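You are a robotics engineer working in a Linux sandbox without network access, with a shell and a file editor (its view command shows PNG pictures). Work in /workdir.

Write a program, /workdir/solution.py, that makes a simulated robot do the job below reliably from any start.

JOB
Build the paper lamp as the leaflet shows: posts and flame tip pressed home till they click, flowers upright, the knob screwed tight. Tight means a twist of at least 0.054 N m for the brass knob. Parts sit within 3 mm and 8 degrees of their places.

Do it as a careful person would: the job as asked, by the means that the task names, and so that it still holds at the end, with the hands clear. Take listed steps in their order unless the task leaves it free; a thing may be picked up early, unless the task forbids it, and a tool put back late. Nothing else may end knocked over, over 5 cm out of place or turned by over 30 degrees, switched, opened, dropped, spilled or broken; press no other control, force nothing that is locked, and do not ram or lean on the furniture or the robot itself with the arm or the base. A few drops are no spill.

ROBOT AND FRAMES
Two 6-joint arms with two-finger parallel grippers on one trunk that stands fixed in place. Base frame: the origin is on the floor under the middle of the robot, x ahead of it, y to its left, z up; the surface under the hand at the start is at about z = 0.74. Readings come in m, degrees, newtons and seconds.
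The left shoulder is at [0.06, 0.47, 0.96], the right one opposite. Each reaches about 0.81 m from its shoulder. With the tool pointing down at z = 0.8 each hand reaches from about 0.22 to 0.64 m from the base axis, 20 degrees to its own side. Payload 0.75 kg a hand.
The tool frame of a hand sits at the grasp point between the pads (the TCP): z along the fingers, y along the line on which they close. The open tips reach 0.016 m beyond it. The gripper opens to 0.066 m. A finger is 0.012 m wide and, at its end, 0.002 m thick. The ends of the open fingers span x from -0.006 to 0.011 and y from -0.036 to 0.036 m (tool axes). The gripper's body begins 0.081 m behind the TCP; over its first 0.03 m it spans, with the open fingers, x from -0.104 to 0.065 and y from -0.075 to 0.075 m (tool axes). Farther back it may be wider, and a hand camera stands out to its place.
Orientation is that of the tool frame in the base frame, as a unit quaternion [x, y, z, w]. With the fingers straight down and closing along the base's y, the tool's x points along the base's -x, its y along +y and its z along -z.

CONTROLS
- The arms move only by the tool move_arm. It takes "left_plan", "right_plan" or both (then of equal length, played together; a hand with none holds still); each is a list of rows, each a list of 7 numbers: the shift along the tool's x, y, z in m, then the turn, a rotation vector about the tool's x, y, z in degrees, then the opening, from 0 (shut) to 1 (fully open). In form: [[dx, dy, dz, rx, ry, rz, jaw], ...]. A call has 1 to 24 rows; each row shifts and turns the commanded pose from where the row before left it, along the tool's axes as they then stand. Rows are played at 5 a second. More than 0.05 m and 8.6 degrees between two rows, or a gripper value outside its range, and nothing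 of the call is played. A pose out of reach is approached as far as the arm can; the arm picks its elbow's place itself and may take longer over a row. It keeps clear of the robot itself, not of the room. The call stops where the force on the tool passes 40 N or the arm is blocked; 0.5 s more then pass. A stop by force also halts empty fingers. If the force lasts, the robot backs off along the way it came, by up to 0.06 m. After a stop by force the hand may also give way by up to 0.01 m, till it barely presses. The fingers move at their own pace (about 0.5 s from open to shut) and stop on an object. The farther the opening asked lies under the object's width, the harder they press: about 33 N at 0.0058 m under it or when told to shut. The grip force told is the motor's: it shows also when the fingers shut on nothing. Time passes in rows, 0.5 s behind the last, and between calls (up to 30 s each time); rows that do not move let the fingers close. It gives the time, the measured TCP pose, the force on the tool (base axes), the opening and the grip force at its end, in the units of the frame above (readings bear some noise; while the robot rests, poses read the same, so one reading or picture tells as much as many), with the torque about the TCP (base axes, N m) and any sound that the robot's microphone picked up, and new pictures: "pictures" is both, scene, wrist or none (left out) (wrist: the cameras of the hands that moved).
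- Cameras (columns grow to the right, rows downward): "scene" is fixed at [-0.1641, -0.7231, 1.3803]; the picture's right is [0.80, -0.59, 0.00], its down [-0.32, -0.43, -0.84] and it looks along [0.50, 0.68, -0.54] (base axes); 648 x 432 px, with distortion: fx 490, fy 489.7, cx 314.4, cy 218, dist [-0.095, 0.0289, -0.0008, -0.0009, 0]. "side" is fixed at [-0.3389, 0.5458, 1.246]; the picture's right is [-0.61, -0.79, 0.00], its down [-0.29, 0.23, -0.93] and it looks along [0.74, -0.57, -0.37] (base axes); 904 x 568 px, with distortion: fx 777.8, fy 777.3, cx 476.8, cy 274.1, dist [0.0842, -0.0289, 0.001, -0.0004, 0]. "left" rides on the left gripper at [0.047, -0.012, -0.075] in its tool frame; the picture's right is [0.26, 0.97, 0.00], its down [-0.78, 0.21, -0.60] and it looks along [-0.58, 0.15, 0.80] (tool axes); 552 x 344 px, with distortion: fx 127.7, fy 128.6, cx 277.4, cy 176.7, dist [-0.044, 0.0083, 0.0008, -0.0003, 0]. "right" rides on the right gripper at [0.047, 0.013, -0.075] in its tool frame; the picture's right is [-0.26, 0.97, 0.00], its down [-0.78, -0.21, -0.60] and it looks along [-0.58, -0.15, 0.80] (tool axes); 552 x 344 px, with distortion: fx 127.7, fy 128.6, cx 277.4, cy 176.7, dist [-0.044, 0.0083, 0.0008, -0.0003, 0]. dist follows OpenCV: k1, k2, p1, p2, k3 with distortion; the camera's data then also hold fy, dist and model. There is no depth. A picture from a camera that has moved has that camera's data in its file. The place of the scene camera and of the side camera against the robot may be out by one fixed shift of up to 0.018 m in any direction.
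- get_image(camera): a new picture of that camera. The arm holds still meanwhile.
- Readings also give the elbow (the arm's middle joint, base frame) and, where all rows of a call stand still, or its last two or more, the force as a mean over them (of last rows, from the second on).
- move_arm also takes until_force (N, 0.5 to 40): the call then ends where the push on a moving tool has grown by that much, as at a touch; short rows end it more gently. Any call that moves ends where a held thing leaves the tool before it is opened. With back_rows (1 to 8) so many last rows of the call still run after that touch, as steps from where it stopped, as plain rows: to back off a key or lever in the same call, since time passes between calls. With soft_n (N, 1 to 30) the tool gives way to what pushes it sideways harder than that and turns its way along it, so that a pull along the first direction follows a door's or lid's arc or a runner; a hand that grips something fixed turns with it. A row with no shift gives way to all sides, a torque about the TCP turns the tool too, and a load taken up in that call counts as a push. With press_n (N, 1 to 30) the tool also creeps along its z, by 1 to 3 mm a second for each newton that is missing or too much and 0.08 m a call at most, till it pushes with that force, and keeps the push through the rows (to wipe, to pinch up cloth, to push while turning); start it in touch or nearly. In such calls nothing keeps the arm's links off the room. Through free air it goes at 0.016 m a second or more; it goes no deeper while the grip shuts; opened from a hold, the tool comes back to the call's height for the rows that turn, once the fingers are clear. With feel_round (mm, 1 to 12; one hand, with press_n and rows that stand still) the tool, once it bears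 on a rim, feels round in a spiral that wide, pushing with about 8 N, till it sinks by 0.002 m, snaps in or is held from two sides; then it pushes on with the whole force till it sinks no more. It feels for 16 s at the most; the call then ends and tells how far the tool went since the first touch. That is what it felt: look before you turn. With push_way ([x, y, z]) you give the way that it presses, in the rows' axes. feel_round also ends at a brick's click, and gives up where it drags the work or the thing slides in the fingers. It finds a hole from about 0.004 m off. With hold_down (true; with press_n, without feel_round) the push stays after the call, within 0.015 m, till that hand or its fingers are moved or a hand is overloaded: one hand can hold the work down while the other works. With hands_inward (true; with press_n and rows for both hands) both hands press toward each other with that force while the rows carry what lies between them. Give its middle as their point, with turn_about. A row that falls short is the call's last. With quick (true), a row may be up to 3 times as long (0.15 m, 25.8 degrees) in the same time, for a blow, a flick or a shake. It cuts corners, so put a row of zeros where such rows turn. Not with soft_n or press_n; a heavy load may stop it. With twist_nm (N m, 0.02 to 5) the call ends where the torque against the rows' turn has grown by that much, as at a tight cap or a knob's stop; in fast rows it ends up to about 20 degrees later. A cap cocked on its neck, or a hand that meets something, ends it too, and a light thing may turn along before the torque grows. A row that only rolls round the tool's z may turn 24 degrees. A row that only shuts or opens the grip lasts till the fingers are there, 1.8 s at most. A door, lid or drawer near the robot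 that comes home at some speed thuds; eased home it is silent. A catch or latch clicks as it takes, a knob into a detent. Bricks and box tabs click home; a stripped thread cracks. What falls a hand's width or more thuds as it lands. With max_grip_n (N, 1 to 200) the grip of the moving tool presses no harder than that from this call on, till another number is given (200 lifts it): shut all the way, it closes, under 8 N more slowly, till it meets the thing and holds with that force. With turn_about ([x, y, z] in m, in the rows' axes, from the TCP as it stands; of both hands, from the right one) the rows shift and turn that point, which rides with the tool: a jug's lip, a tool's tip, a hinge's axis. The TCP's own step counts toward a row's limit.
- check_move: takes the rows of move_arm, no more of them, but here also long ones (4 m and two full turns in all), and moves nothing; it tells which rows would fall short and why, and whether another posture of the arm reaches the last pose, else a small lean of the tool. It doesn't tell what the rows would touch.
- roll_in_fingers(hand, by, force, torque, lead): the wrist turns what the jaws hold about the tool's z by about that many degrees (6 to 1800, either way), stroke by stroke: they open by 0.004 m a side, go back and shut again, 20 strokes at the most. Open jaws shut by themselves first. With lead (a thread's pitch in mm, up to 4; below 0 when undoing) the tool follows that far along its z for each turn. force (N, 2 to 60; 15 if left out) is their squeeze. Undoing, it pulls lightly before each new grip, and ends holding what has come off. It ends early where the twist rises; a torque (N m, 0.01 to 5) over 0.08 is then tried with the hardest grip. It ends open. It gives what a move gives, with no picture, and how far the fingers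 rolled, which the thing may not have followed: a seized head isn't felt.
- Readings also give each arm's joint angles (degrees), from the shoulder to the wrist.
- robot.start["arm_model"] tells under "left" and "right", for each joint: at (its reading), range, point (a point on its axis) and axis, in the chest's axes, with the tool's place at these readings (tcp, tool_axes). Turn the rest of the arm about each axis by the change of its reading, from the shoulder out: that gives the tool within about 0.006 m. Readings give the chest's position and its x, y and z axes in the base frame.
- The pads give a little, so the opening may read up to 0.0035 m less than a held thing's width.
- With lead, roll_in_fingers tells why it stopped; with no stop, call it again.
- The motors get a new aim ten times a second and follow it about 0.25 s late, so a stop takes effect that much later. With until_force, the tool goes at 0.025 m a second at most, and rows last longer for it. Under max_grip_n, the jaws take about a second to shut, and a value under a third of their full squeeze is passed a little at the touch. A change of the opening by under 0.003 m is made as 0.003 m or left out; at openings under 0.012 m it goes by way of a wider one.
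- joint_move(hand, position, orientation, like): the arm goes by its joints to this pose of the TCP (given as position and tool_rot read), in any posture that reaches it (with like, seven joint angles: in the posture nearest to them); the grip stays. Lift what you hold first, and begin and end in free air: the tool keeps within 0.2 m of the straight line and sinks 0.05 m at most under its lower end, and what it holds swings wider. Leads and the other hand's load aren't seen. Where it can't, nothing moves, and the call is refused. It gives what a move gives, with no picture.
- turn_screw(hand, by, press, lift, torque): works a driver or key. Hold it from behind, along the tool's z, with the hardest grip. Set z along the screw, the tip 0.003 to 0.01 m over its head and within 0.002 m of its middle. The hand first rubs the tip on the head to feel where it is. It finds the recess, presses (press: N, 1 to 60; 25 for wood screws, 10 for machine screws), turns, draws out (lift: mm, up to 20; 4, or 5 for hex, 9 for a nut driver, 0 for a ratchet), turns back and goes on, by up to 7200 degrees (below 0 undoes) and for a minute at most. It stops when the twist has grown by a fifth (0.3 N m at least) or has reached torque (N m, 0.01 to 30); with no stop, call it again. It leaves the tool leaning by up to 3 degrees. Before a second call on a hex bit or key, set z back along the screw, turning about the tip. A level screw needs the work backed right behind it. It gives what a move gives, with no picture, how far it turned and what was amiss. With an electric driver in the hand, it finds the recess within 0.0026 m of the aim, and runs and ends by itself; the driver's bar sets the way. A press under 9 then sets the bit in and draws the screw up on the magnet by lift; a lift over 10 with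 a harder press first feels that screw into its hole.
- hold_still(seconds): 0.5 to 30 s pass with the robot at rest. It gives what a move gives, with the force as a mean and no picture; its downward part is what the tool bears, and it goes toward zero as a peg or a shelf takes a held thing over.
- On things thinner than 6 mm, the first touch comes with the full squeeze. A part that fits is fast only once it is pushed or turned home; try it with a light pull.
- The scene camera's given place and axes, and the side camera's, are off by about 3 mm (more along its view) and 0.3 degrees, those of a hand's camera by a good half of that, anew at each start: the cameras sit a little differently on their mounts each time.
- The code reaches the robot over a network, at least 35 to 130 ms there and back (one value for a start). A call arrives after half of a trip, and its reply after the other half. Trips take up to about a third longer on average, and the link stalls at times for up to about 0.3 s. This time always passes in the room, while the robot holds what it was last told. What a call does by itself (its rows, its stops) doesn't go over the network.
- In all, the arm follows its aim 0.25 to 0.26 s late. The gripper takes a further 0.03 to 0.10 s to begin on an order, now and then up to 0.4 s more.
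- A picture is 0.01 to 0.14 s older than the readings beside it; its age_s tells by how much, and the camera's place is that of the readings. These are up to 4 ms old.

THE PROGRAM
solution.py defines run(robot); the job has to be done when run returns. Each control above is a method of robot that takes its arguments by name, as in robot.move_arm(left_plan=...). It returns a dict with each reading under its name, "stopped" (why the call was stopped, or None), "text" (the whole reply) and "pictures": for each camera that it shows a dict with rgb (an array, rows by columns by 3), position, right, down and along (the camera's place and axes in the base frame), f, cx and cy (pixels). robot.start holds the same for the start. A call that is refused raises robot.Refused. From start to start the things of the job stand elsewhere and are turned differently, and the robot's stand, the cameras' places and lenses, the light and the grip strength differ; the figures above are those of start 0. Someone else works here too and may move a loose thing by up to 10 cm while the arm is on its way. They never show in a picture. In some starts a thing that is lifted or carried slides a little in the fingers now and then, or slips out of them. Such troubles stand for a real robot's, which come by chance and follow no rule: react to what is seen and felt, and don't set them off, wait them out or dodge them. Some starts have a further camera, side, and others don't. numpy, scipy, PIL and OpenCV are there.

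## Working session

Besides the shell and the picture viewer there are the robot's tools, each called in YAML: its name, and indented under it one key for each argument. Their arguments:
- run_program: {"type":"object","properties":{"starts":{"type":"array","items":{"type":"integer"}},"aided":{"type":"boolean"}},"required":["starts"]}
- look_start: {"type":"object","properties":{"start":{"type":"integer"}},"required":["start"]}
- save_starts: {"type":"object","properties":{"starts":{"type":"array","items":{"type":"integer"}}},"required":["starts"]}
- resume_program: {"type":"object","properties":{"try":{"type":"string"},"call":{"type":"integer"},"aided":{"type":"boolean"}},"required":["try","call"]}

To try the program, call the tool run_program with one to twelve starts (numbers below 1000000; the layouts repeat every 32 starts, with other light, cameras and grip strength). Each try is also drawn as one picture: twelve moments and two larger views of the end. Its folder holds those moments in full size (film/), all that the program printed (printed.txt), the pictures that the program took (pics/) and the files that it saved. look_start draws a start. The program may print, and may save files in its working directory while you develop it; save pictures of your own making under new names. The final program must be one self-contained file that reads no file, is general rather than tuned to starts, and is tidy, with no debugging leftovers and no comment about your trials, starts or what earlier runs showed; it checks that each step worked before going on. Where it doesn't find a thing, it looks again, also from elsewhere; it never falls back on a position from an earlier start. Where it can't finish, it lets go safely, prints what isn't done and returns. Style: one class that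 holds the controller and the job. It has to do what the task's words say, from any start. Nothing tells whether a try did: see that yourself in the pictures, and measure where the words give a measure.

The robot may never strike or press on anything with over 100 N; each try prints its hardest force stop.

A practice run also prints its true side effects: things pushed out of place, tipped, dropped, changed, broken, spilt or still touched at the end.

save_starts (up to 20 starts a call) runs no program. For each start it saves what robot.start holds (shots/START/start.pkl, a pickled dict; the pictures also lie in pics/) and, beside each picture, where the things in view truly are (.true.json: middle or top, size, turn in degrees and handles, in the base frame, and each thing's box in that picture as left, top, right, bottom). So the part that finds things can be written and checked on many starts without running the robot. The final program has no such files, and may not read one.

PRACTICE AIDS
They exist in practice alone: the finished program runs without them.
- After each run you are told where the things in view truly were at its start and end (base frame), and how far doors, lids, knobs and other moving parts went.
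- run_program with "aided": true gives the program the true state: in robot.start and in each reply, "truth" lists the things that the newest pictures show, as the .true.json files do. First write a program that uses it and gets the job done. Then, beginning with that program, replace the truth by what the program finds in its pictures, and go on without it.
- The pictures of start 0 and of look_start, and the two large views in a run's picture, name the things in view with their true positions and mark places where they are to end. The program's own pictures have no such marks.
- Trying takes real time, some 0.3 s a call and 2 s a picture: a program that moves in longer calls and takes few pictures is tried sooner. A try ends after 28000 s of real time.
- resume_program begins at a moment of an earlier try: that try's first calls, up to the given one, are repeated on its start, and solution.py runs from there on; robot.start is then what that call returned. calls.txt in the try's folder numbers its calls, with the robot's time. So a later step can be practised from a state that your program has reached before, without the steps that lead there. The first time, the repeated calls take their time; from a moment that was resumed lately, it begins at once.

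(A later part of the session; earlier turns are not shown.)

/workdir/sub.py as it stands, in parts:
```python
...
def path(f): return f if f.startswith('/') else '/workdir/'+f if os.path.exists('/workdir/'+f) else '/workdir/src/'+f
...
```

View /workdir/runs/043_start26/film.png

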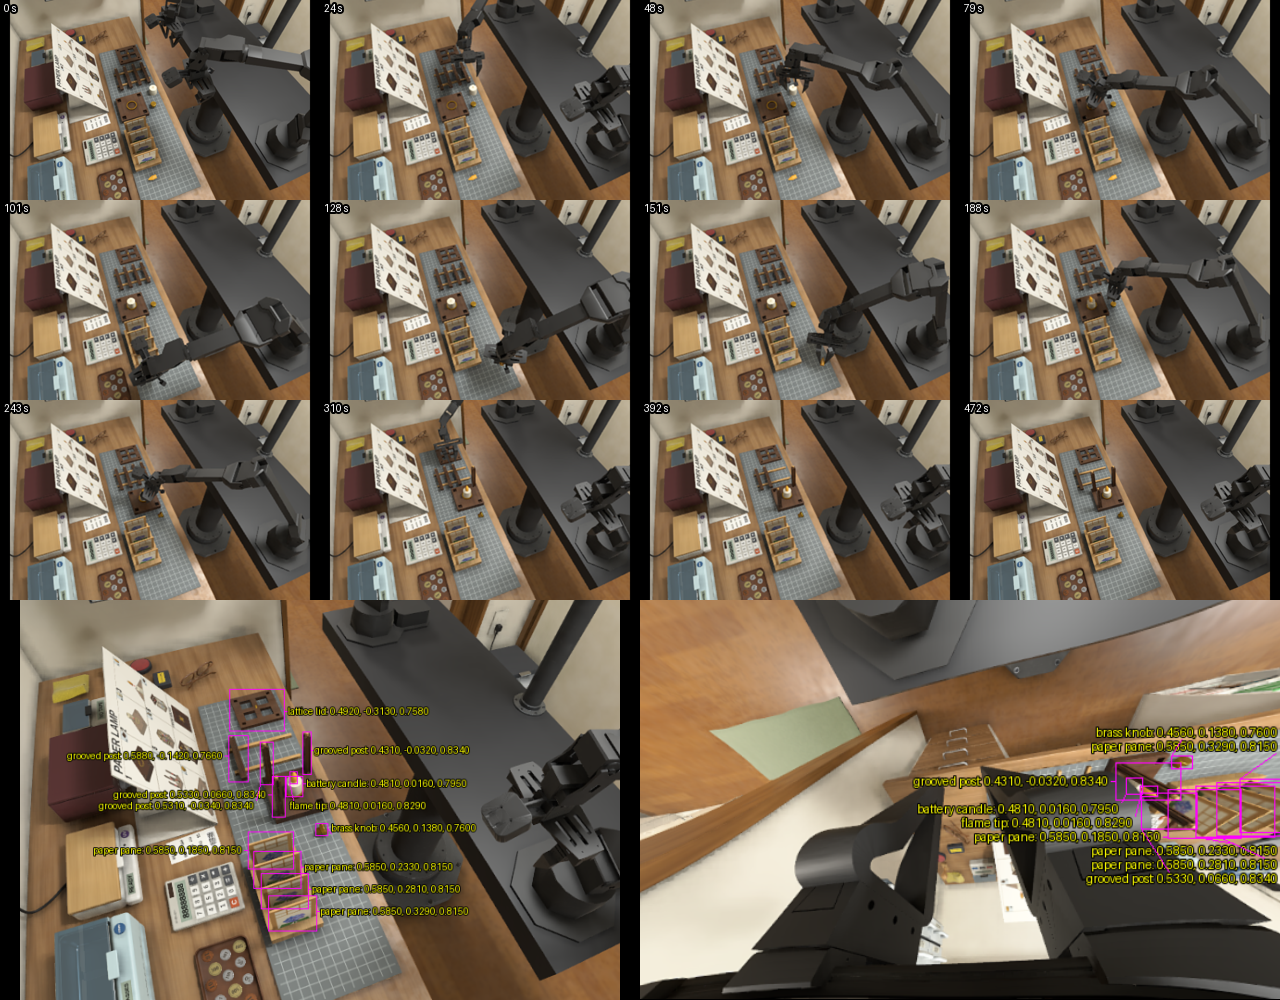

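View /workdir/runs/043_start167/film.png

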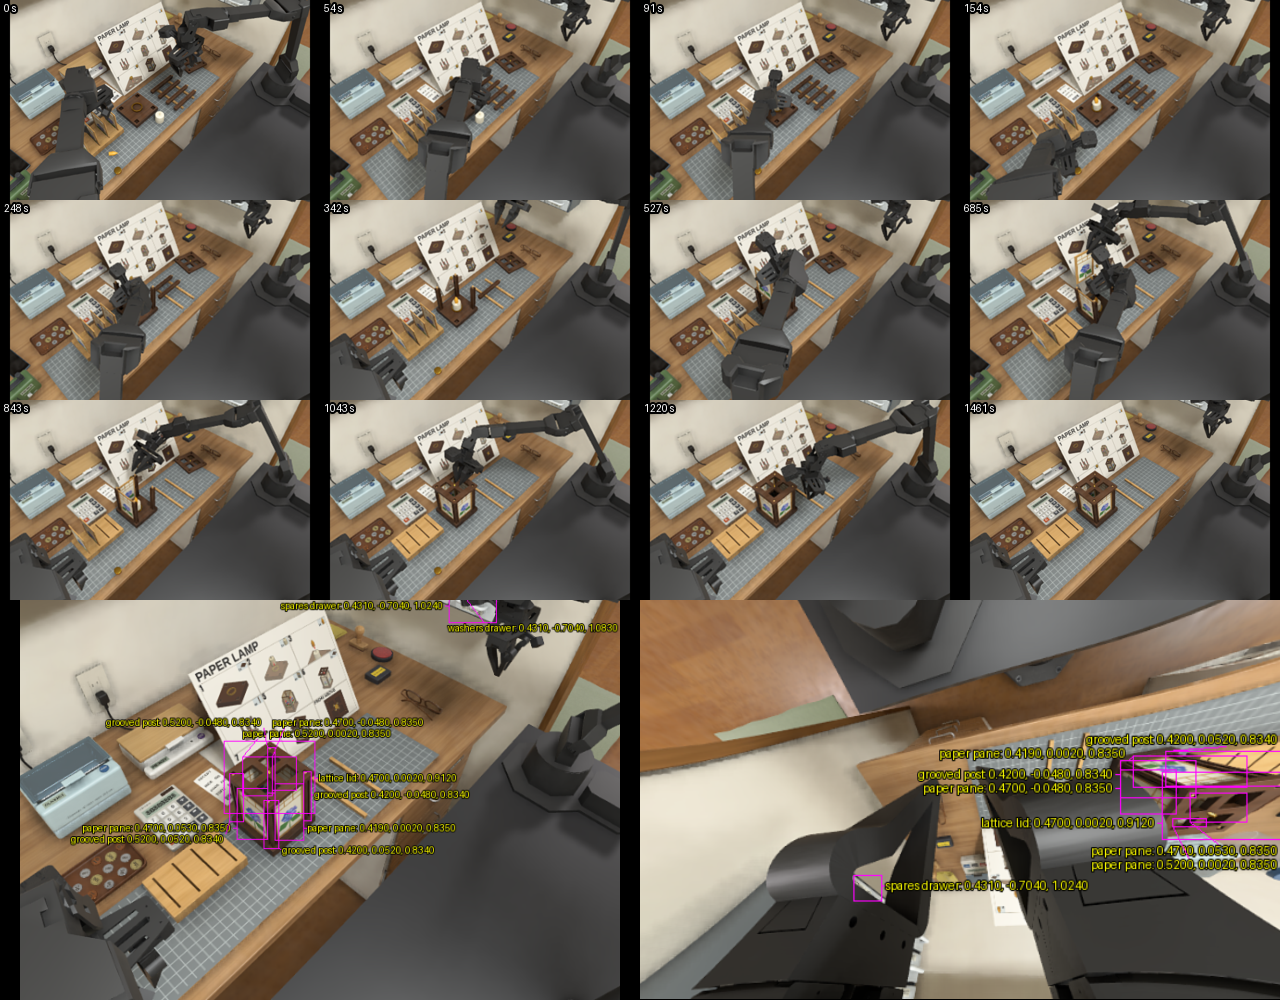

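```bash
cd /workdir && cat mont.py; cat dev/hooks.py; cat dev/full.py; cat dev/part.py; cat dev/dv.py; grep get_image runs/043_start167/calls.txt | awk '$1>560{printf "%s(%s) ",$1,$2}'
```

```text
import sys
from PIL import Image,ImageDraw
def mont(files,out,cols=2,scale=2,crop=None):
    ims=[]
    for f in files:
        im=Image.open(f).convert('RGB') if isinstance(f,str) else Image.fromarray(f)
        if crop: im=im.crop(crop)
        im=im.resize((int(im.width*scale),int(im.height*scale)),Image.LANCZOS)
        if isinstance(f,str): ImageDraw.Draw(im).text((3,3),f.split('/')[-1],fill=(255,255,0))
        ims.append(im)
    w=max(i.width for i in ims);h=max(i.height for i in ims)
    W=Image.new('RGB',(w*cols,h*((len(ims)+cols-1)//cols)))
    for i,im in enumerate(ims): W.paste(im,(w*(i%cols),h*(i//cols)))
    W.save(out)
if __name__=='__main__':
    import glob
    run=glob.glob('runs/%s*'%sys.argv[1])[0]; cols=int(sys.argv[2]); scale=float(sys.argv[3])
    crop=None if sys.argv[4]=='-' else tuple(map(int,sys.argv[4].split(',')))
    fs=[sorted(glob.glob(f'{run}/pics/{a}*.png'))[0] for a in sys.argv[5:]]
    mont(fs,'pics/a.png',cols,scale,crop)
import pickle,time,sys,traceback
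np.set_printoptions(precision=2,suppress=True,linewidth=200,floatmode='fixed',sign=' ')
def mmdeg(t): return np.r_[t[:3]*1000,deg(t[3:])]
_LOG=open('log.txt','w'); VIEWS=[]; J=[None]
def say(*a):
    print('[%6.1f #%d]'%(J[0].reply.get('time_s',0) if J[0] else 0,CALLS[0]),*a,file=_LOG,flush=True)
CALLS=[0]
def note(*a): say('  ',*[round(float(x),4 if abs(x)<0.1 else 2) if isinstance(x,(float,np.floating)) else x for x in a])
class Spy:
    def __init__(s,r): s.r=r; s.start=r.start; s.Refused=r.Refused; s.truth=r.start.get('truth')
    def __getattr__(s,n):
        f=getattr(s.r,n)
        def g(**k):
            CALLS[0]+=1; out=f(**k)
            if out.get('truth'): s.truth=out['truth']
            known=('time_s','left_','right_','chest','left joints allow','right joints allow','stops so far')
            extra=[l for l in out['text'].split('\n') if not l.startswith(known)] if n!='get_image' else []
            if n=='check_move':
                if 'fall short' in out['text']: say('   !! check',out['text'][:160])
                return out
            if out.get('stopped') or extra: say('   !!',n,out.get('stopped'),extra)
            return out
        return g
def pack(v): return dict(rgb=v.rgb.astype(np.uint8),pose=v.pose,focal=v.focal,centre=v.centre,lens=v.lens,free=np.packbits(v.free>0.99),grey=v.grey,opening=v.opening,sure=v.sure,
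    blockers=[(b.name,b.pose,b.grow) for b in v.blockers])
_look=LampBuilder.look
def look(s,arm):
    cam=s.camera_at(arm,arm.q); v=_look(s,arm); v.n=len(VIEWS)
    VIEWS.append(dict(pack(v),side=arm.side,eye=arm.eye,call=CALLS[0],truth=s.robot.truth,held=arm.held and arm.held.name,grip=arm.grip,tool=s.tool(arm),lamp=[t.name for t in s.lamp]))
    say('   look',v.n,arm.side,'sure' if v.sure else 'UNSURE',mmdeg(twist_between(cam,v.pose))); return v
LampBuilder.look=look
MOVES=[]; _send=LampBuilder.send; _follow=LampBuilder.follow; _CUR=[None]
def send(s,arm,aims,opening=None,**o):
    r=dict(side=arm.side,aim0=arm.aim.copy(),aims=np.array(aims),q0=arm.q.copy(),held=arm.held and arm.held.name,follow=_CUR[0]); _CUR[0]=None
    try: _send(s,arm,aims,opening,**o)
    finally: MOVES.append(dict(r,q=arm.q.copy(),call=CALLS[0],force=s.reply[arm.side+'_contact_force'],stopped=s.reply.get('stopped')))
def follow(s,arm,path,opening=None,push=None,free=True,**o):
    _CUR[0]=dict(path=np.array(path),push=push,free=free); _follow(s,arm,path,opening,push,free,**o)
LampBuilder.send=send; LampBuilder.follow=follow
def checkpoint(j,kind): save(j,'%02d'%len(j.lamp))
def F(j,arm): return j.reply[arm.side+'_contact_force']
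def guarded(fn):
    def run(robot):
        if globals().get('RESUME'):
            j=J[0]=object.__new__(LampBuilder); d,CALLS[0]=pickle.load(open('/workdir/runs/'+RESUME,'rb')); vars(j).update(d); j.robot=Spy(robot)
            for a in j.arms: a.lessons=getattr(a,"lessons",20)
            for t in j.things: t.clicked=getattr(t,'clicked',False)
            for t in [*j.things,j.board]: t.shape=globals()[kind_of(t).upper()]
        else: j=J[0]=LampBuilder(Spy(robot))
        try: fn(j)
        except Exception: say(traceback.format_exc()); print(traceback.format_exc()[-100:])
        pickle.dump(VIEWS,open('views.pkl','wb')); pickle.dump(MOVES,open('moves.pkl','wb'))
    return run
def save(j,tag):
    r=j.robot; j.robot=None; rp=j.reply; j.reply={k:v for k,v in rp.items() if k!='pictures'}
    masks=[a.masks for a in j.arms]
    for a in j.arms: a.masks={}
    pickle.dump((vars(j),CALLS[0]),open(f'state_{tag}.pkl','wb')); j.robot=r; j.reply=rp
    for a,m in zip(j.arms,masks): a.masks=m
    say('SAVED',tag,CALLS[0])
def truth(j,name): return [t for t in j.robot.truth if t['name']==name]
LampBuilder.named=lambda s,k:[t for t in s.things if kind_of(t)==k]
@guarded
def run(j):
    try:
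        if not globals().get('RESUME'): j.build()
        else:
            steps=[(k,s) for k,ss in SEATS.items() for s in ss]
            for n in range(len(j.lamp)-1,len(steps)):
                k,s=steps[n]
                if n==2: j.persist(j.prepare_site)
                j.persist(j.install,j.next_part(k,s),s); checkpoint(j,k)
        say('ALL DONE')
    except Stuck as e: say('GAVE UP',e,traceback.format_exc()[-600:]); print('GAVE UP',e)
    j.finish()
RESUME='034_start36/state_02.pkl'; STOP=2
@guarded
def run(j):
    try:
        steps=[(k,s) for k,ss in SEATS.items() for s in ss]
        for n in range(len(j.lamp)-1,STOP):
            k,s=steps[n]
            if n==2: j.persist(j.prepare_site)
            j.persist(j.install,j.next_part(k,s),s); checkpoint(j,k)
        say('ALL DONE')
    except Stuck as e: say('GAVE UP',e,traceback.format_exc()[-600:]); print('GAVE UP',e)
import pickle,numpy as np,sys,glob,json,time
sys.path.insert(0,'/workdir/dev');sys.path.insert(0,'/workdir')
from core import *
import core
from mont import mont
np.set_printoptions(precision=2,suppress=True,linewidth=200,floatmode='fixed',sign=' ')
def mmdeg(t): return np.r_[t[:3]*1000,deg(t[3:])]
def shape_of(n):
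    n=n.rstrip('0123456789 ').split()[-1].upper()
    return getattr(core,n,None)
def load(run):
    out=[]
    for i,d in enumerate(pickle.load(open((glob.glob(f'/workdir/runs/{run}')+glob.glob(f'/workdir/runs/{run}*'))[0]+'/views.pkl','rb'))):
        v=Record(**d); v.rgb=d['rgb'].astype(np.float32); v.soft=cv2.GaussianBlur(v.rgb,(0,0),0.6)+14; v.size=np.array(v.rgb.shape[1::-1])
        v.free=np.unpackbits(d['free']).reshape(v.rgb.shape[:2]).astype(np.float32); v.n=i
        v.blockers=[make_thing(n,hand_shape(0.066) if n=='hand' else shape_of(n),p,g) for n,p,g in d['blockers']]
        v.tag=d.get('tag'); out.append(v)
    return out
def draw(v,groups=(),centre=None,half=(70,50),scale=4,mask=False,gamma=0.7):
    """crop around 3D centre, overlay edges"""
    c=v.size/2 if centre is None else project(v,np.array(centre,float)); 
    if centre is None: half=(v.size[0]//2,v.size[1]//2)
    o=np.round(c-half).astype(int)
    M=np.array([[scale,0,(0.5-o[0])*scale-.5],[0,scale,(0.5-o[1])*scale-.5]],float)
    src=255*(v.rgb/255)**gamma
    if mask: src=src*(0.6+0.4*v.free[...,None])+(1-v.free[...,None])*[0,0,60]
    im=cv2.warpAffine(src,M,(int(2*half[0]*scale),int(2*half[1]*scale)),flags=cv2.INTER_CUBIC).clip(0,255).astype(np.uint8)
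    for g,col in zip(groups,[(255,0,0),(0,255,0),(0,255,255),(255,0,255)]*5):
        P=visible_edges(v,g)[0] if isinstance(g,list) else g
        for p in project(v,P)@M[:,:2].T+M[:,2]: cv2.circle(im,tuple(np.round(p).astype(int)),1 if scale>=4 else 0,col,-1)
    cv2.putText(im,str(v.n),(3,14),0,0.5,(255,255,0))
    return im
564(676.9) 565(677.0) 571(684.3) 572(684.5) 575(688.0) 576(688.2) 592(709.0) 593(709.2) 597(713.6) 598(713.8) 601(717.5) 602(717.6) 619(739.6) 620(739.7) 626(747.1) 627(747.2) 633(754.6) 634(754.8) 640(762.1) 641(762.3) 647(769.7) 648(769.9) 651(773.5) 652(773.7) 674(802.2) 675(802.4) 681(809.9) 682(810.0) 685(813.7) 686(813.8) 696(826.2) 697(826.4) 711(843.2) 714(847.8) 720(857.7) 725(862.3) 728(867.4) 732(873.6) 736(879.9) 745(891.3) 748(895.2) 752(901.9) 753(902.1) 756(905.0) 757(905.2) 761(908.9) 762(909.1) 768(916.5) 769(916.7) 772(920.4) 773(920.6) 777(924.7) 778(924.9) 792(942.3) 795(946.7) 801(954.8) 806(959.4) 809(964.3) 813(970.7) 814(970.9) 817(973.9) 818(974.1) 821(977.8) 822(978.0) 826(982.4) 827(982.5) 841(1000.0) 844(1004.2) 849(1011.6) 854(1019.2) 857(1023.2) 863(1028.5) 868(1037.6) 871(1040.2) 874(1043.1) 879(1047.7) 882(1052.0) 888(1061.3) 893(1066.2) 896(1068.5) 905(1077.8) 908(1080.5) 912(1084.5) 917(1088.9) 920(1094.6) 923(1097.2) 926(1100.1) 933(1107.2) 936(1110.3) 941(1119.2) 943(1121.8) 946(1126.8) 949(1131.4) 951(1133.4) 954(1139.7) 959(1148.7) 962(1152.0) 965(1154.2) 967(1155.8) 969(1157.7) 972(1162.2) 977(1171.3) 980(1173.4) 983(1175.5) 986(1178.1) 989(1182.9) 994(1190.2) 997(1192.4) 1000(1195.8) 1003(1197.9) 1006(1200.6) 1011(1209.3) 1014(1211.5) 1016(1213.3) 1019(1216.3) 1022(1219.6) 1027(1226.8) 1030(1228.9) 1033(1231.1) 1036(1233.2) 1039(1236.6) 1042(1243.6) 1045(1246.4) 1050(1255.0) 1053(1257.1) 1056(1259.2) 1059(1261.8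) 1062(1266.2) 1067(1273.5) 1070(1276.8) 1073(1280.4) 1075(1282.2) 1078(1286.0) 1083(1293.5) 1086(1295.7) 1088(1297.5) 1091(1300.5) 1094(1303.8) 1099(1310.9) 1102(1313.2) 1105(1315.4) 1108(1317.5) 1111(1320.7) 1114(1327.6) 1117(1330.3) 1122(1338.9) 1125(1341.1) 1128(1343.2) 1131(1345.8) 1134(1350.3) 1139(1357.8) 1142(1360.0) 1145(1363.3) 1148(1365.5) 1151(1368.0) 1156(1376.8) 1159(1379.4) 1162(1383.0) 1165(1385.1) 1168(1389.1) 1171(1391.8) 1174(1394.2) 1179(1401.3) 1182(1403.4) 1185(1405.7) 1188(1407.8) 1191(1411.0) 1194(1418.0) 1197(1420.5) 1199(1423.5) 1202(1426.2) 
```

```bash
cd /workdir && sed -n 886,930p runs/043_start167/calls.txt | tr '\n' ';'; python3 mont.py 043_start167 3 2.4 190,90,370,230 888 893 896 905 908 912 917 920 923 926 933 936
```

```text
886 1058.8 s check_move;887 1061.2 s move_arm;888 1061.3 s get_image;889 1062.4 s move_arm;890 1063.4 s move_arm;891 1064.9 s move_arm;892 1066.1 s move_arm;893 1066.2 s get_image;894 1066.4 s check_move;895 1068.4 s move_arm;896 1068.5 s get_image;897 1069.8 s move_arm;898 1069.9 s check_move;899 1072.1 s move_arm;900 1072.9 s move_arm;901 1074.1 s move_arm;902 1075.5 s move_arm;903 1075.8 s check_move;904 1077.8 s move_arm;905 1077.8 s get_image;906 1078.2 s check_move;907 1080.5 s move_arm;908 1080.5 s get_image;909 1082.5 s move_arm;910 1082.6 s check_move;911 1084.4 s move_arm;912 1084.5 s get_image;913 1085.6 s move_arm;914 1086.6 s move_arm;915 1087.6 s move_arm;916 1088.8 s move_arm;917 1088.9 s get_image;918 1089.5 s check_move;919 1094.5 s move_arm;920 1094.6 s get_image;921 1095.1 s check_move;922 1097.1 s move_arm;923 1097.2 s get_image;924 1097.6 s check_move;925 1100.0 s move_arm;926 1100.1 s get_image;927 1101.3 s move_arm;928 1101.4 s check_move;929 1103.8 s move_arm;930 1104.7 s move_arm;Traceback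 (most recent call last):
  File "/workdir/mont.py", line 19, in <module>
    fs=[sorted(glob.glob(f'{run}/pics/{a}*.png'))[0] for a in sys.argv[5:]]
        ~~~~~~~~~~~~~~~~~~~~~~~~~~~~~~~~~~~~~~~~~^^^
IndexError: list index out of range
```

View /workdir/pics/a.png

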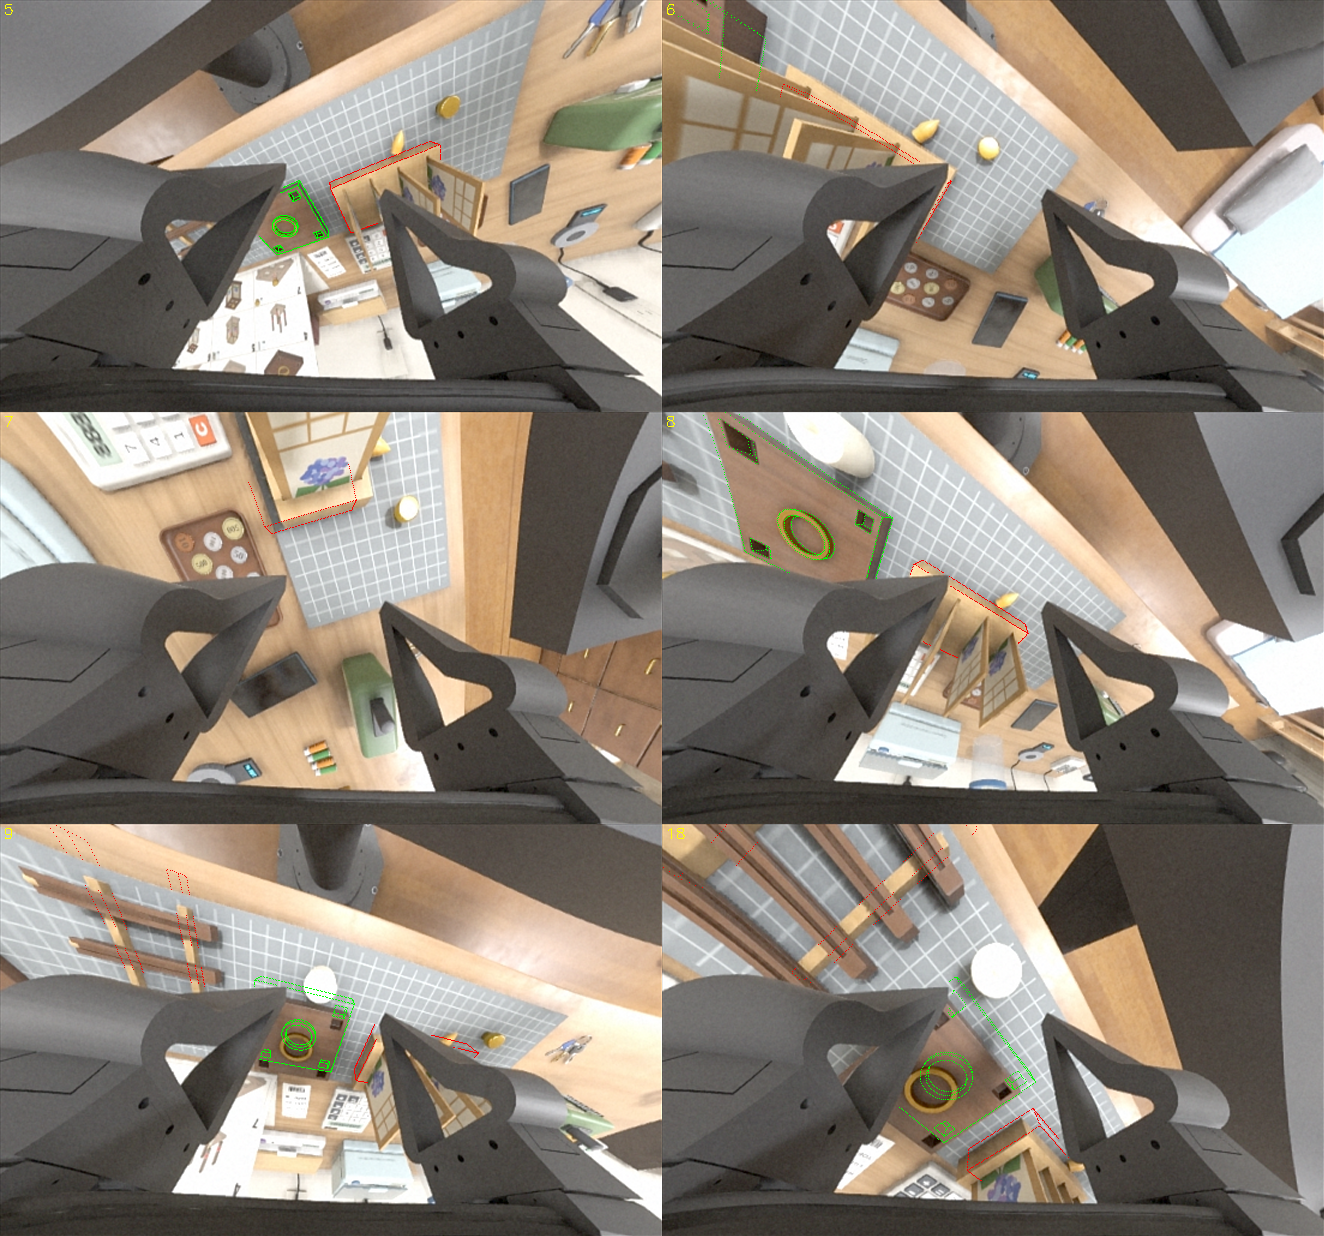

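```bash
cd /workdir && ls runs/043_start167/pics/*.png | xargs -n1 basename | sort -n | tr '\n' ' ' | cut -c1-4000
```

```text
000_left.png 000_right.png 000_scene.png 000_side.png 004_right.png 008_right.png 012_right.png 015_right.png 019_right.png 025_left.png 029_left.png 033_left.png 036_left.png 040_left.png 047_right.png 050_right.png 058_left.png 064_left.png 067_left.png 071_left.png 078_left.png 083_left.png 087_left.png 090_left.png 094_left.png 101_left.png 106_left.png 113_left.png 116_left.png 129_left.png 133_left.png 136_left.png 140_left.png 147_right.png 152_right.png 156_right.png 160_right.png 161_left.png 164_right.png 165_left.png 171_right.png 172_left.png 189_right.png 194_right.png 200_right.png 204_left.png 209_left.png 218_left.png 222_left.png 226_left.png 227_right.png 230_left.png 231_right.png 238_left.png 239_right.png 260_right.png 266_right.png 272_right.png 276_right.png 277_left.png 280_right.png 281_left.png 288_right.png 289_left.png 305_right.png 310_right.png 315_right.png 320_right.png 321_left.png 324_right.png 325_left.png 332_right.png 333_left.png 338_right.png 339_left.png 348_right.png 349_left.png 359_right.png 362_right.png 368_left.png 386_left.png 391_left.png 394_left.png 399_left.png 400_right.png 403_left.png 404_right.png 410_left.png 411_right.png 417_left.png 418_right.png 425_left.png 426_right.png 432_left.png 433_right.png 439_left.png 440_right.png 446_left.png 447_right.png 454_left.png 455_right.png 459_left.png 460_right.png 466_left.png 467_right.png 470_left.png 471_right.png 475_left.png 476_right.png 491_left.png 494_left.png 501_left.png 506_left.png 511_left.png 515_right.png 521_right.png 531_right.png 534_right.png 538_right.png 539_left.png 542_right.png 543_left.png 547_right.png 548_left.png 555_right.png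 556_left.png 562_right.png 563_left.png 569_right.png 570_left.png 576_right.png 577_left.png 583_right.png 584_left.png 591_right.png 592_left.png 598_right.png 599_left.png 605_right.png 606_left.png 612_right.png 613_left.png 619_right.png 620_left.png 624_right.png 625_left.png 641_right.png 642_left.png 646_right.png 647_left.png 650_right.png 651_left.png 669_right.png 670_left.png 676_right.png 677_left.png 683_right.png 684_left.png 691_right.png 692_left.png 698_right.png 699_left.png 702_right.png 703_left.png 726_right.png 727_left.png 733_right.png 734_left.png 737_right.png 738_left.png 748_right.png 749_left.png 764_right.png 767_right.png 773_left.png 778_left.png 781_left.png 785_right.png 789_right.png 799_right.png 802_right.png 806_right.png 807_left.png 810_right.png 811_left.png 815_right.png 816_left.png 822_right.png 823_left.png 826_right.png 827_left.png 831_right.png 832_left.png 847_right.png 850_right.png 856_left.png 861_left.png 864_left.png 868_left.png 869_right.png 872_left.png 873_right.png 876_left.png 877_right.png 881_left.png 882_right.png 897_left.png 900_left.png 905_right.png 910_right.png 913_right.png 919_right.png 924_right.png 927_right.png 931_right.png 936_right.png 939_right.png 945_left.png 950_left.png 953_left.png 962_left.png 965_left.png 969_left.png 974_left.png 977_left.png 980_left.png 984_left.png 991_left.png 994_left.png 999_left.png 1001_left.png 1004_left.png 1007_left.png 1009_left.png 1012_left.png 1017_left.png 1020_left.png 1023_left.png 1025_left.png 1027_left.png 1031_left.png 1036_right.png 1039_right.png 1042_right.png 1045_right.png 1048_right.png 1053_left.png 1056_left.png 1059_left.png 1062_left.png 1065_left.png 1070_right.png 1073_right.png 1075_right.png 1078_right.png 1082_right.png 1087_left.png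 1090_left.png 1093_left.png 1096_left.png 1099_left.png 1102_left.png 1105_left.png 1110_right.png 1113_right.png 1116_right.png 1119_right.png 1122_right.png 1127_left.png 1130_left.png 1133_left.png 1135_left.png 1139_left.png 1144_right.png 1147_right.png 1149_right.png 1152_right.png 1155_right.png 1160_left.png 1163_left.png 1166_left.png 1169_left.png 1172_left.png 1175_left.png 1178_left.png 1183_right.png 1186_right.png 1189_right.png 1192_right.png 1195_right.png 1201_left.png 1204_left.png 1207_left
```

```bash
cd /workdir && sed -n 850,905p runs/043_start167/calls.txt | tr '\n' ';'; ls runs/043_start167/pics/*.png | wc -l; grep -c get_image runs/043_start167/calls.txt; python3 - <<'E'
import glob,os
fs=sorted([os.path.basename(f) for f in glob.glob('/workdir/runs/043_start167/pics/*.png') if not os.path.basename(f).startswith('000')],key=lambda s:int(s.split('_')[0]))
cs=[l.split() for l in open('/workdir/runs/043_start167/calls.txt') if 'get_image' in l]
print([(f,c[0],c[1]) for f,c in zip(fs,cs) if 840<int(c[0])<940])
E
python3 mont.py 043_start167 3 2.4 190,90,370,230 905_ 910_ 913_ 919_ 924_ 927_ 931_ 936_ 939_ 945_ 950_ 953_
```

```text
850 1012.0 s check_move;851 1017.5 s move_arm;852 1017.5 s check_move;853 1019.1 s move_arm;854 1019.2 s get_image;855 1021.5 s move_arm;856 1023.1 s move_arm;857 1023.2 s get_image;858 1024.4 s move_arm;859 1025.4 s move_arm;860 1026.2 s move_arm;861 1027.2 s move_arm;862 1028.5 s move_arm;863 1028.5 s get_image;864 1031.0 s check_move;865 1036.5 s move_arm;866 1036.5 s check_move;867 1037.5 s move_arm;868 1037.6 s get_image;869 1038.1 s check_move;870 1040.1 s move_arm;871 1040.2 s get_image;872 1040.6 s check_move;873 1043.0 s move_arm;874 1043.1 s get_image;875 1044.6 s move_arm;876 1045.4 s move_arm;877 1046.2 s move_arm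;878 1047.6 s move_arm;879 1047.7 s get_image;880 1048.0 s check_move;881 1051.9 s move_arm;882 1052.0 s get_image;883 1053.2 s check_move;884 1056.8 s move_arm;885 1058.7 s move_arm;886 1058.8 s check_move;887 1061.2 s move_arm;888 1061.3 s get_image;889 1062.4 s move_arm;890 1063.4 s move_arm;891 1064.9 s move_arm;892 1066.1 s move_arm;893 1066.2 s get_image;894 1066.4 s check_move;895 1068.4 s move_arm;896 1068.5 s get_image;897 1069.8 s move_arm;898 1069.9 s check_move;899 1072.1 s move_arm;900 1072.9 s move_arm;901 1074.1 s move_arm;902 1075.5 s move_arm;903 1075.8 s check_move;904 1077.8 s move_arm;905 1077.8 s get_image;311
307
[('897_left.png', '841', '1000.0'), ('900_left.png', '844', '1004.2'), ('905_right.png', '849', '1011.6'), ('910_right.png', '854', '1019.2'), ('913_right.png', '857', '1023.2'), ('919_right.png', '863', '1028.5'), ('924_right.png', '868', '1037.6'), ('927_right.png', '871', '1040.2'), ('931_right.png', '874', '1043.1'), ('936_right.png', '879', '1047.7'), ('939_right.png', '882', '1052.0'), ('945_left.png', '888', '1061.3'), ('950_left.png', '893', '1066.2'), ('953_left.png', '896', '1068.5'), ('962_left.png', '905', '1077.8'), ('965_left.png', '908', '1080.5'), ('969_left.png', '912', '1084.5'), ('974_left.png', '917', '1088.9'), ('977_left.png', '920', '1094.6'), ('980_left.png', '923', '1097.2'), ('984_left.png', '926', '1100.1'), ('991_left.png', '933', '1107.2'), ('994_left.png', '936', '1110.3')]
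```

View /workdir/pics/a.png

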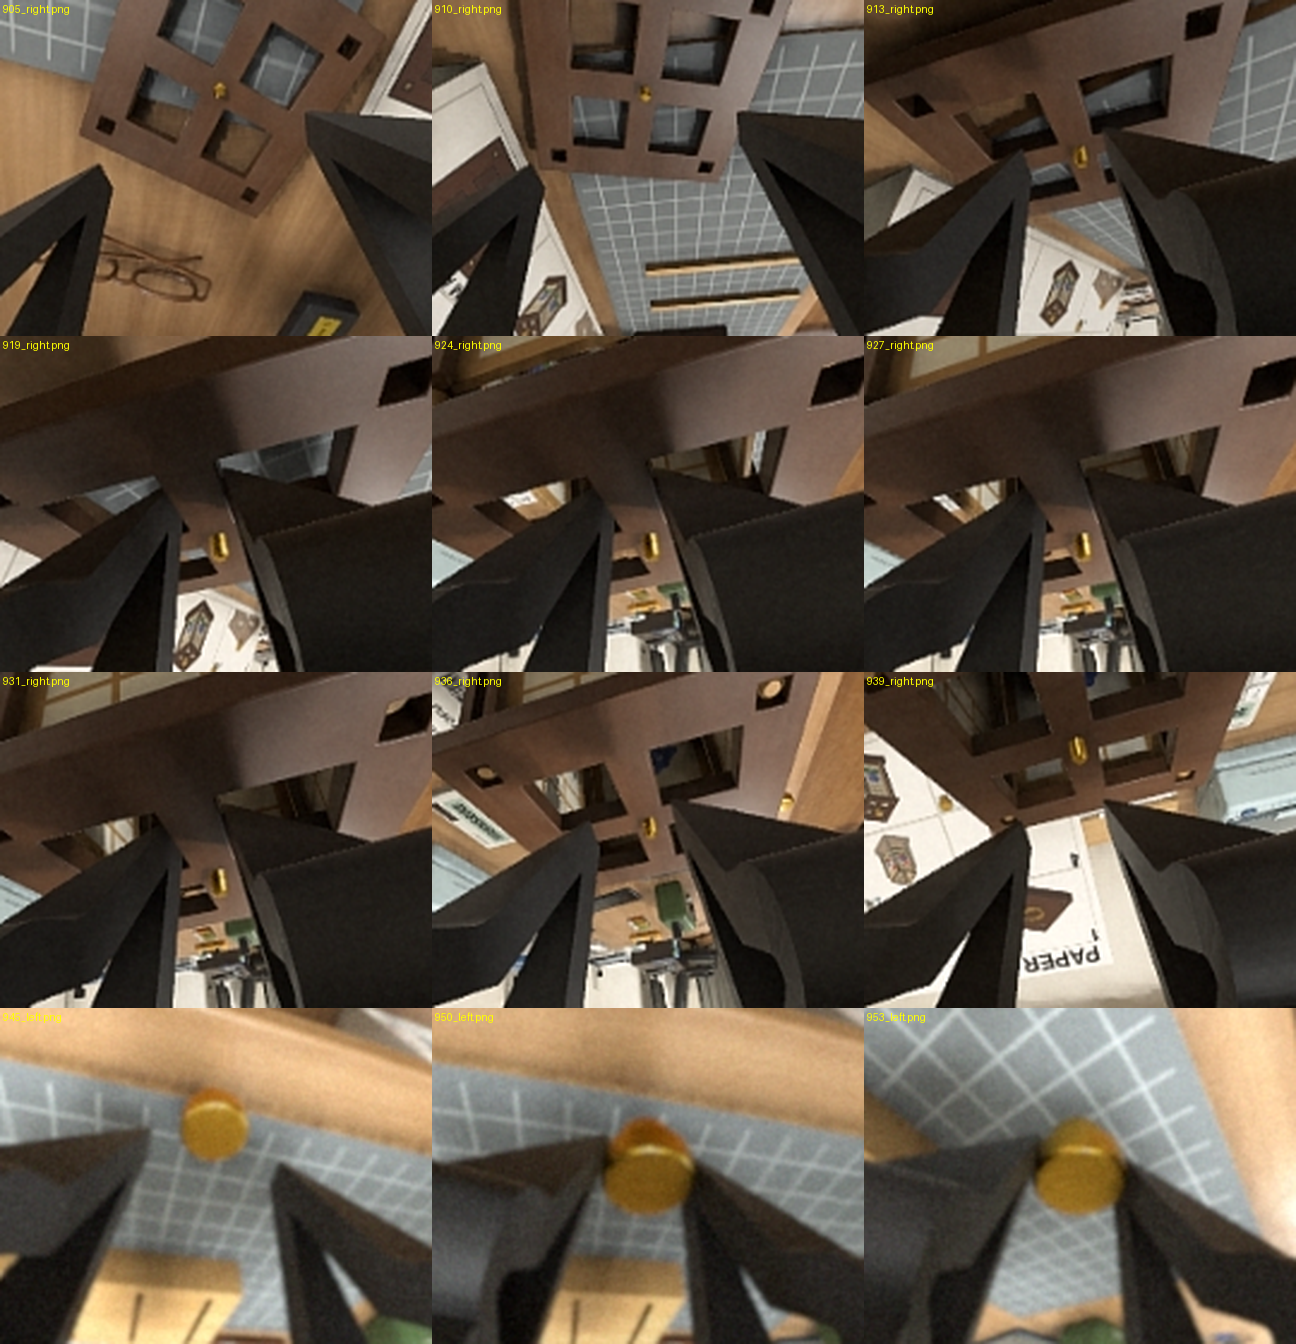

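```bash
cd /workdir && sed -n 905,960p runs/043_start167/calls.txt | tr '\n' ';'; python3 mont.py 043_start167 3 3.2 220,105,350,205 969_ 974_ 977_ 980_ 984_ 991_ 994_ 999_ 1001_ 1004_ 1007_ 1009_
```

```text
905 1077.8 s get_image;906 1078.2 s check_move;907 1080.5 s move_arm;908 1080.5 s get_image;909 1082.5 s move_arm;910 1082.6 s check_move;911 1084.4 s move_arm;912 1084.5 s get_image;913 1085.6 s move_arm;914 1086.6 s move_arm;915 1087.6 s move_arm;916 1088.8 s move_arm;917 1088.9 s get_image;918 1089.5 s check_move;919 1094.5 s move_arm;920 1094.6 s get_image;921 1095.1 s check_move;922 1097.1 s move_arm;923 1097.2 s get_image;924 1097.6 s check_move;925 1100.0 s move_arm;926 1100.1 s get_image;927 1101.3 s move_arm;928 1101.4 s check_move;929 1103.8 s move_arm;930 1104.7 s move_arm;931 1105.7 s move_arm;932 1107.1 s move_arm;933 1107.2 s get_image;934 1107.4 s check_move;935 1110.2 s move_arm;936 1110.3 s get_image;937 1111.5 s check_move;938 1116.9 s move_arm;939 1117.0 s check_move;940 1119.2 s move_arm;941 1119.2 s get_image;942 1121.7 s move_arm;943 1121.8 s get_image;944 1122.7 s check_move;945 1126.7 s move_arm;946 1126.8 s get_image;947 1127.1 s check_move;948 1131.3 s move_arm;949 1131.4 s get_image;950 1133.3 s move_arm;951 1133.4 s get_image;952 1134.2 s check_move;953 1139.6 s move_arm;954 1139.7 s get_image;955 1140.7 s check_move;956 1146.1 s move_arm;957 1146.2 s check_move;958 1148.6 s move_arm;959 1148.7 s get_image;960 1149.7 s check_move;
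```

View /workdir/pics/a.png

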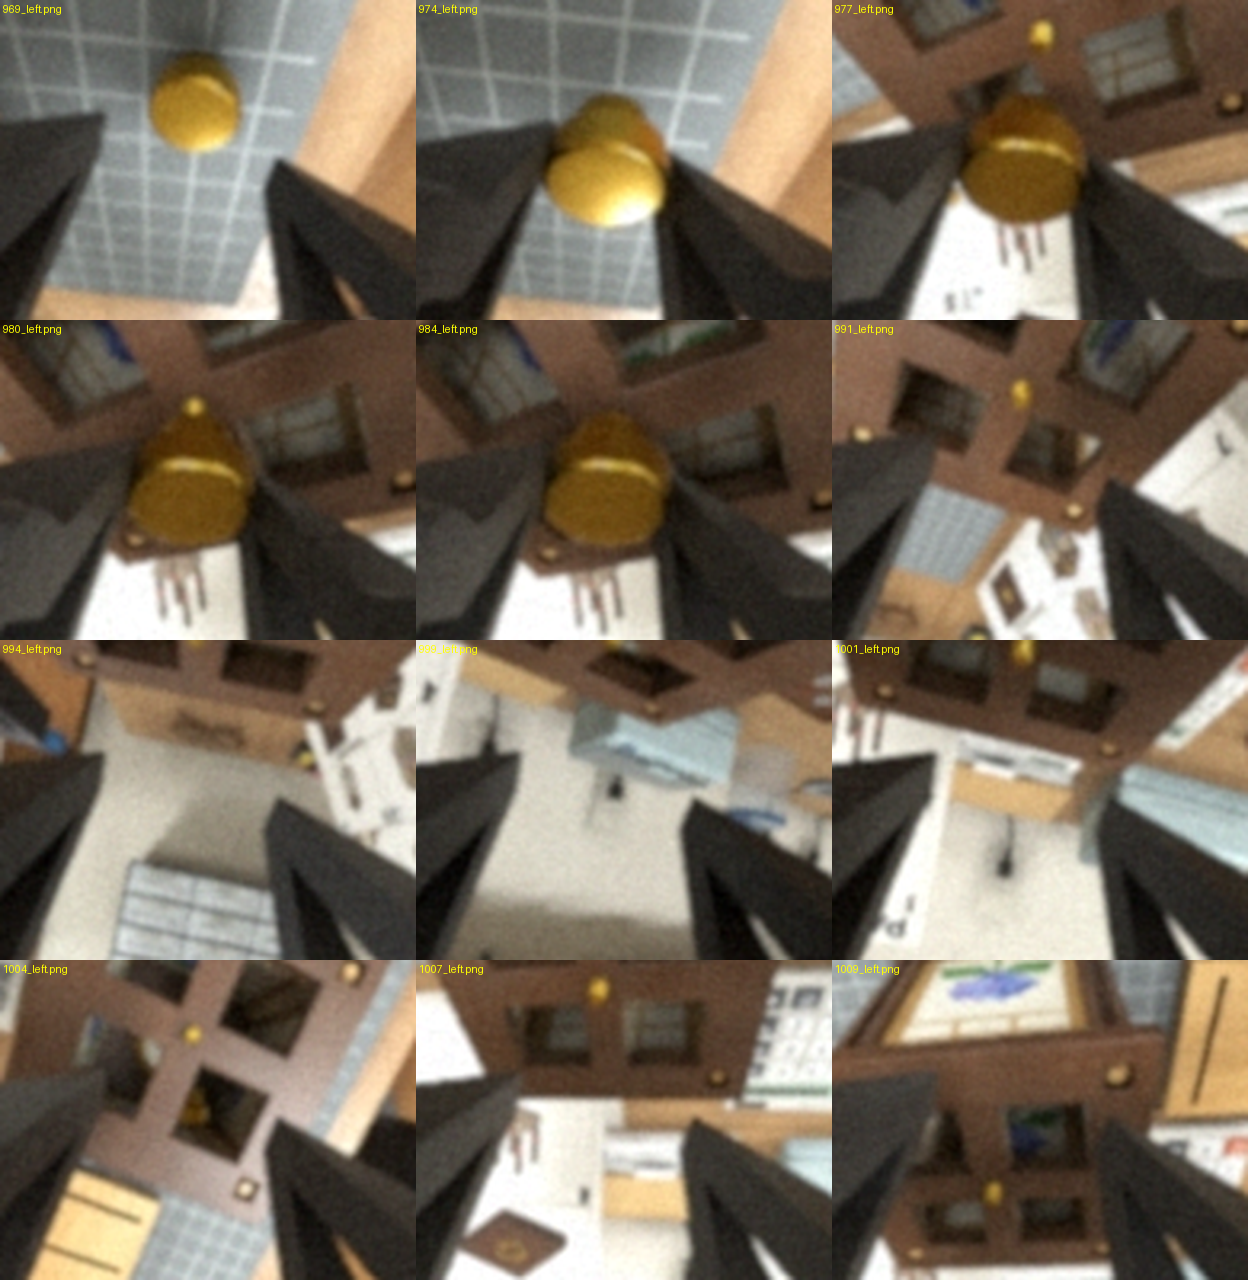

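```bash
cd /workdir && grep -n "note(" src/82_insert.py | cut -c1-200; grep -h -i -E "caught|lifted|risen" runs/04[12]*/log.txt | head -20; cat rng.sh
```

```text
13:        note("lamp", best.quality, best.count, 1e3 * best.pose[:3, 3], deg(heading(best.pose)))
41:            note("watcher", own.quality, own.count, fit.quality, fit.count, 1e3 * fit.motion[:3, 3])
55:        note("lower", 1e3 * (self.offset(arm, seat) - [*aside, bottom]), self.reply[arm.side + "_contact_force"])
90:                note("slide", 1e3 * self.offset(arm, seat), self.reply[arm.side + "_contact_force"])
93:                note("righted", 1e3 * self.offset(arm, seat), self.reply[arm.side + "_contact_force"])
133:        note("hangs", 1e3 * self.height(arm, seat), *[(round(fit.quality, 2), round(float(1e3 * (fit.pose[2, 3] - under.pose[2, 3])), 1)) for fit in fits])
162:        note("near", 1e3 * near, 1e3 * wanted[1], 1e3 * aim)
175:            note("far", 1e3 * self.pane_corners(arm, seat).ravel(), swing)
184:        note("corners", 1e3 * corners.ravel())
206:            note("down", 1e3 * self.offset(arm, seat), 1e3 * height)
213:        note("press", force, 1e3 * (self.tool(arm)[:3, 3] - goal[:3, 3]), self.reply[arm.side + "_contact_force"])
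257:            note("misfit", thing.name, fit.quality, fit.count, 1e3 * off[:3], deg(off[3:]))
295:            note("in", 1e3 * self.offset(arm, seat))
357:                note("drag", 1e3 * self.offset(arm, seat))
400:        note("knob", fit.quality, 1e3 * (knob.seat[2, 3] - SEATS["knob"][0][2, 3]))
427:            note("stroke", len(turns), *twists[-1], self.reply[arm.side + "_finger_force"], arm.width)
#!/bin/bash
# rng.sh RUN FROM TO [grep -v pattern]
awk -v a=$2 -v b=$3 '{ if (match($0,/#[0-9]+/)) { n=substr($0,RSTART+1,RLENGTH-1)+0; if (n>=a && n<=b) print } }' runs/$1*/log.txt | grep -v "${4:-zzzz}" | cut -c9-190 | sed 's/  */ /g'
```

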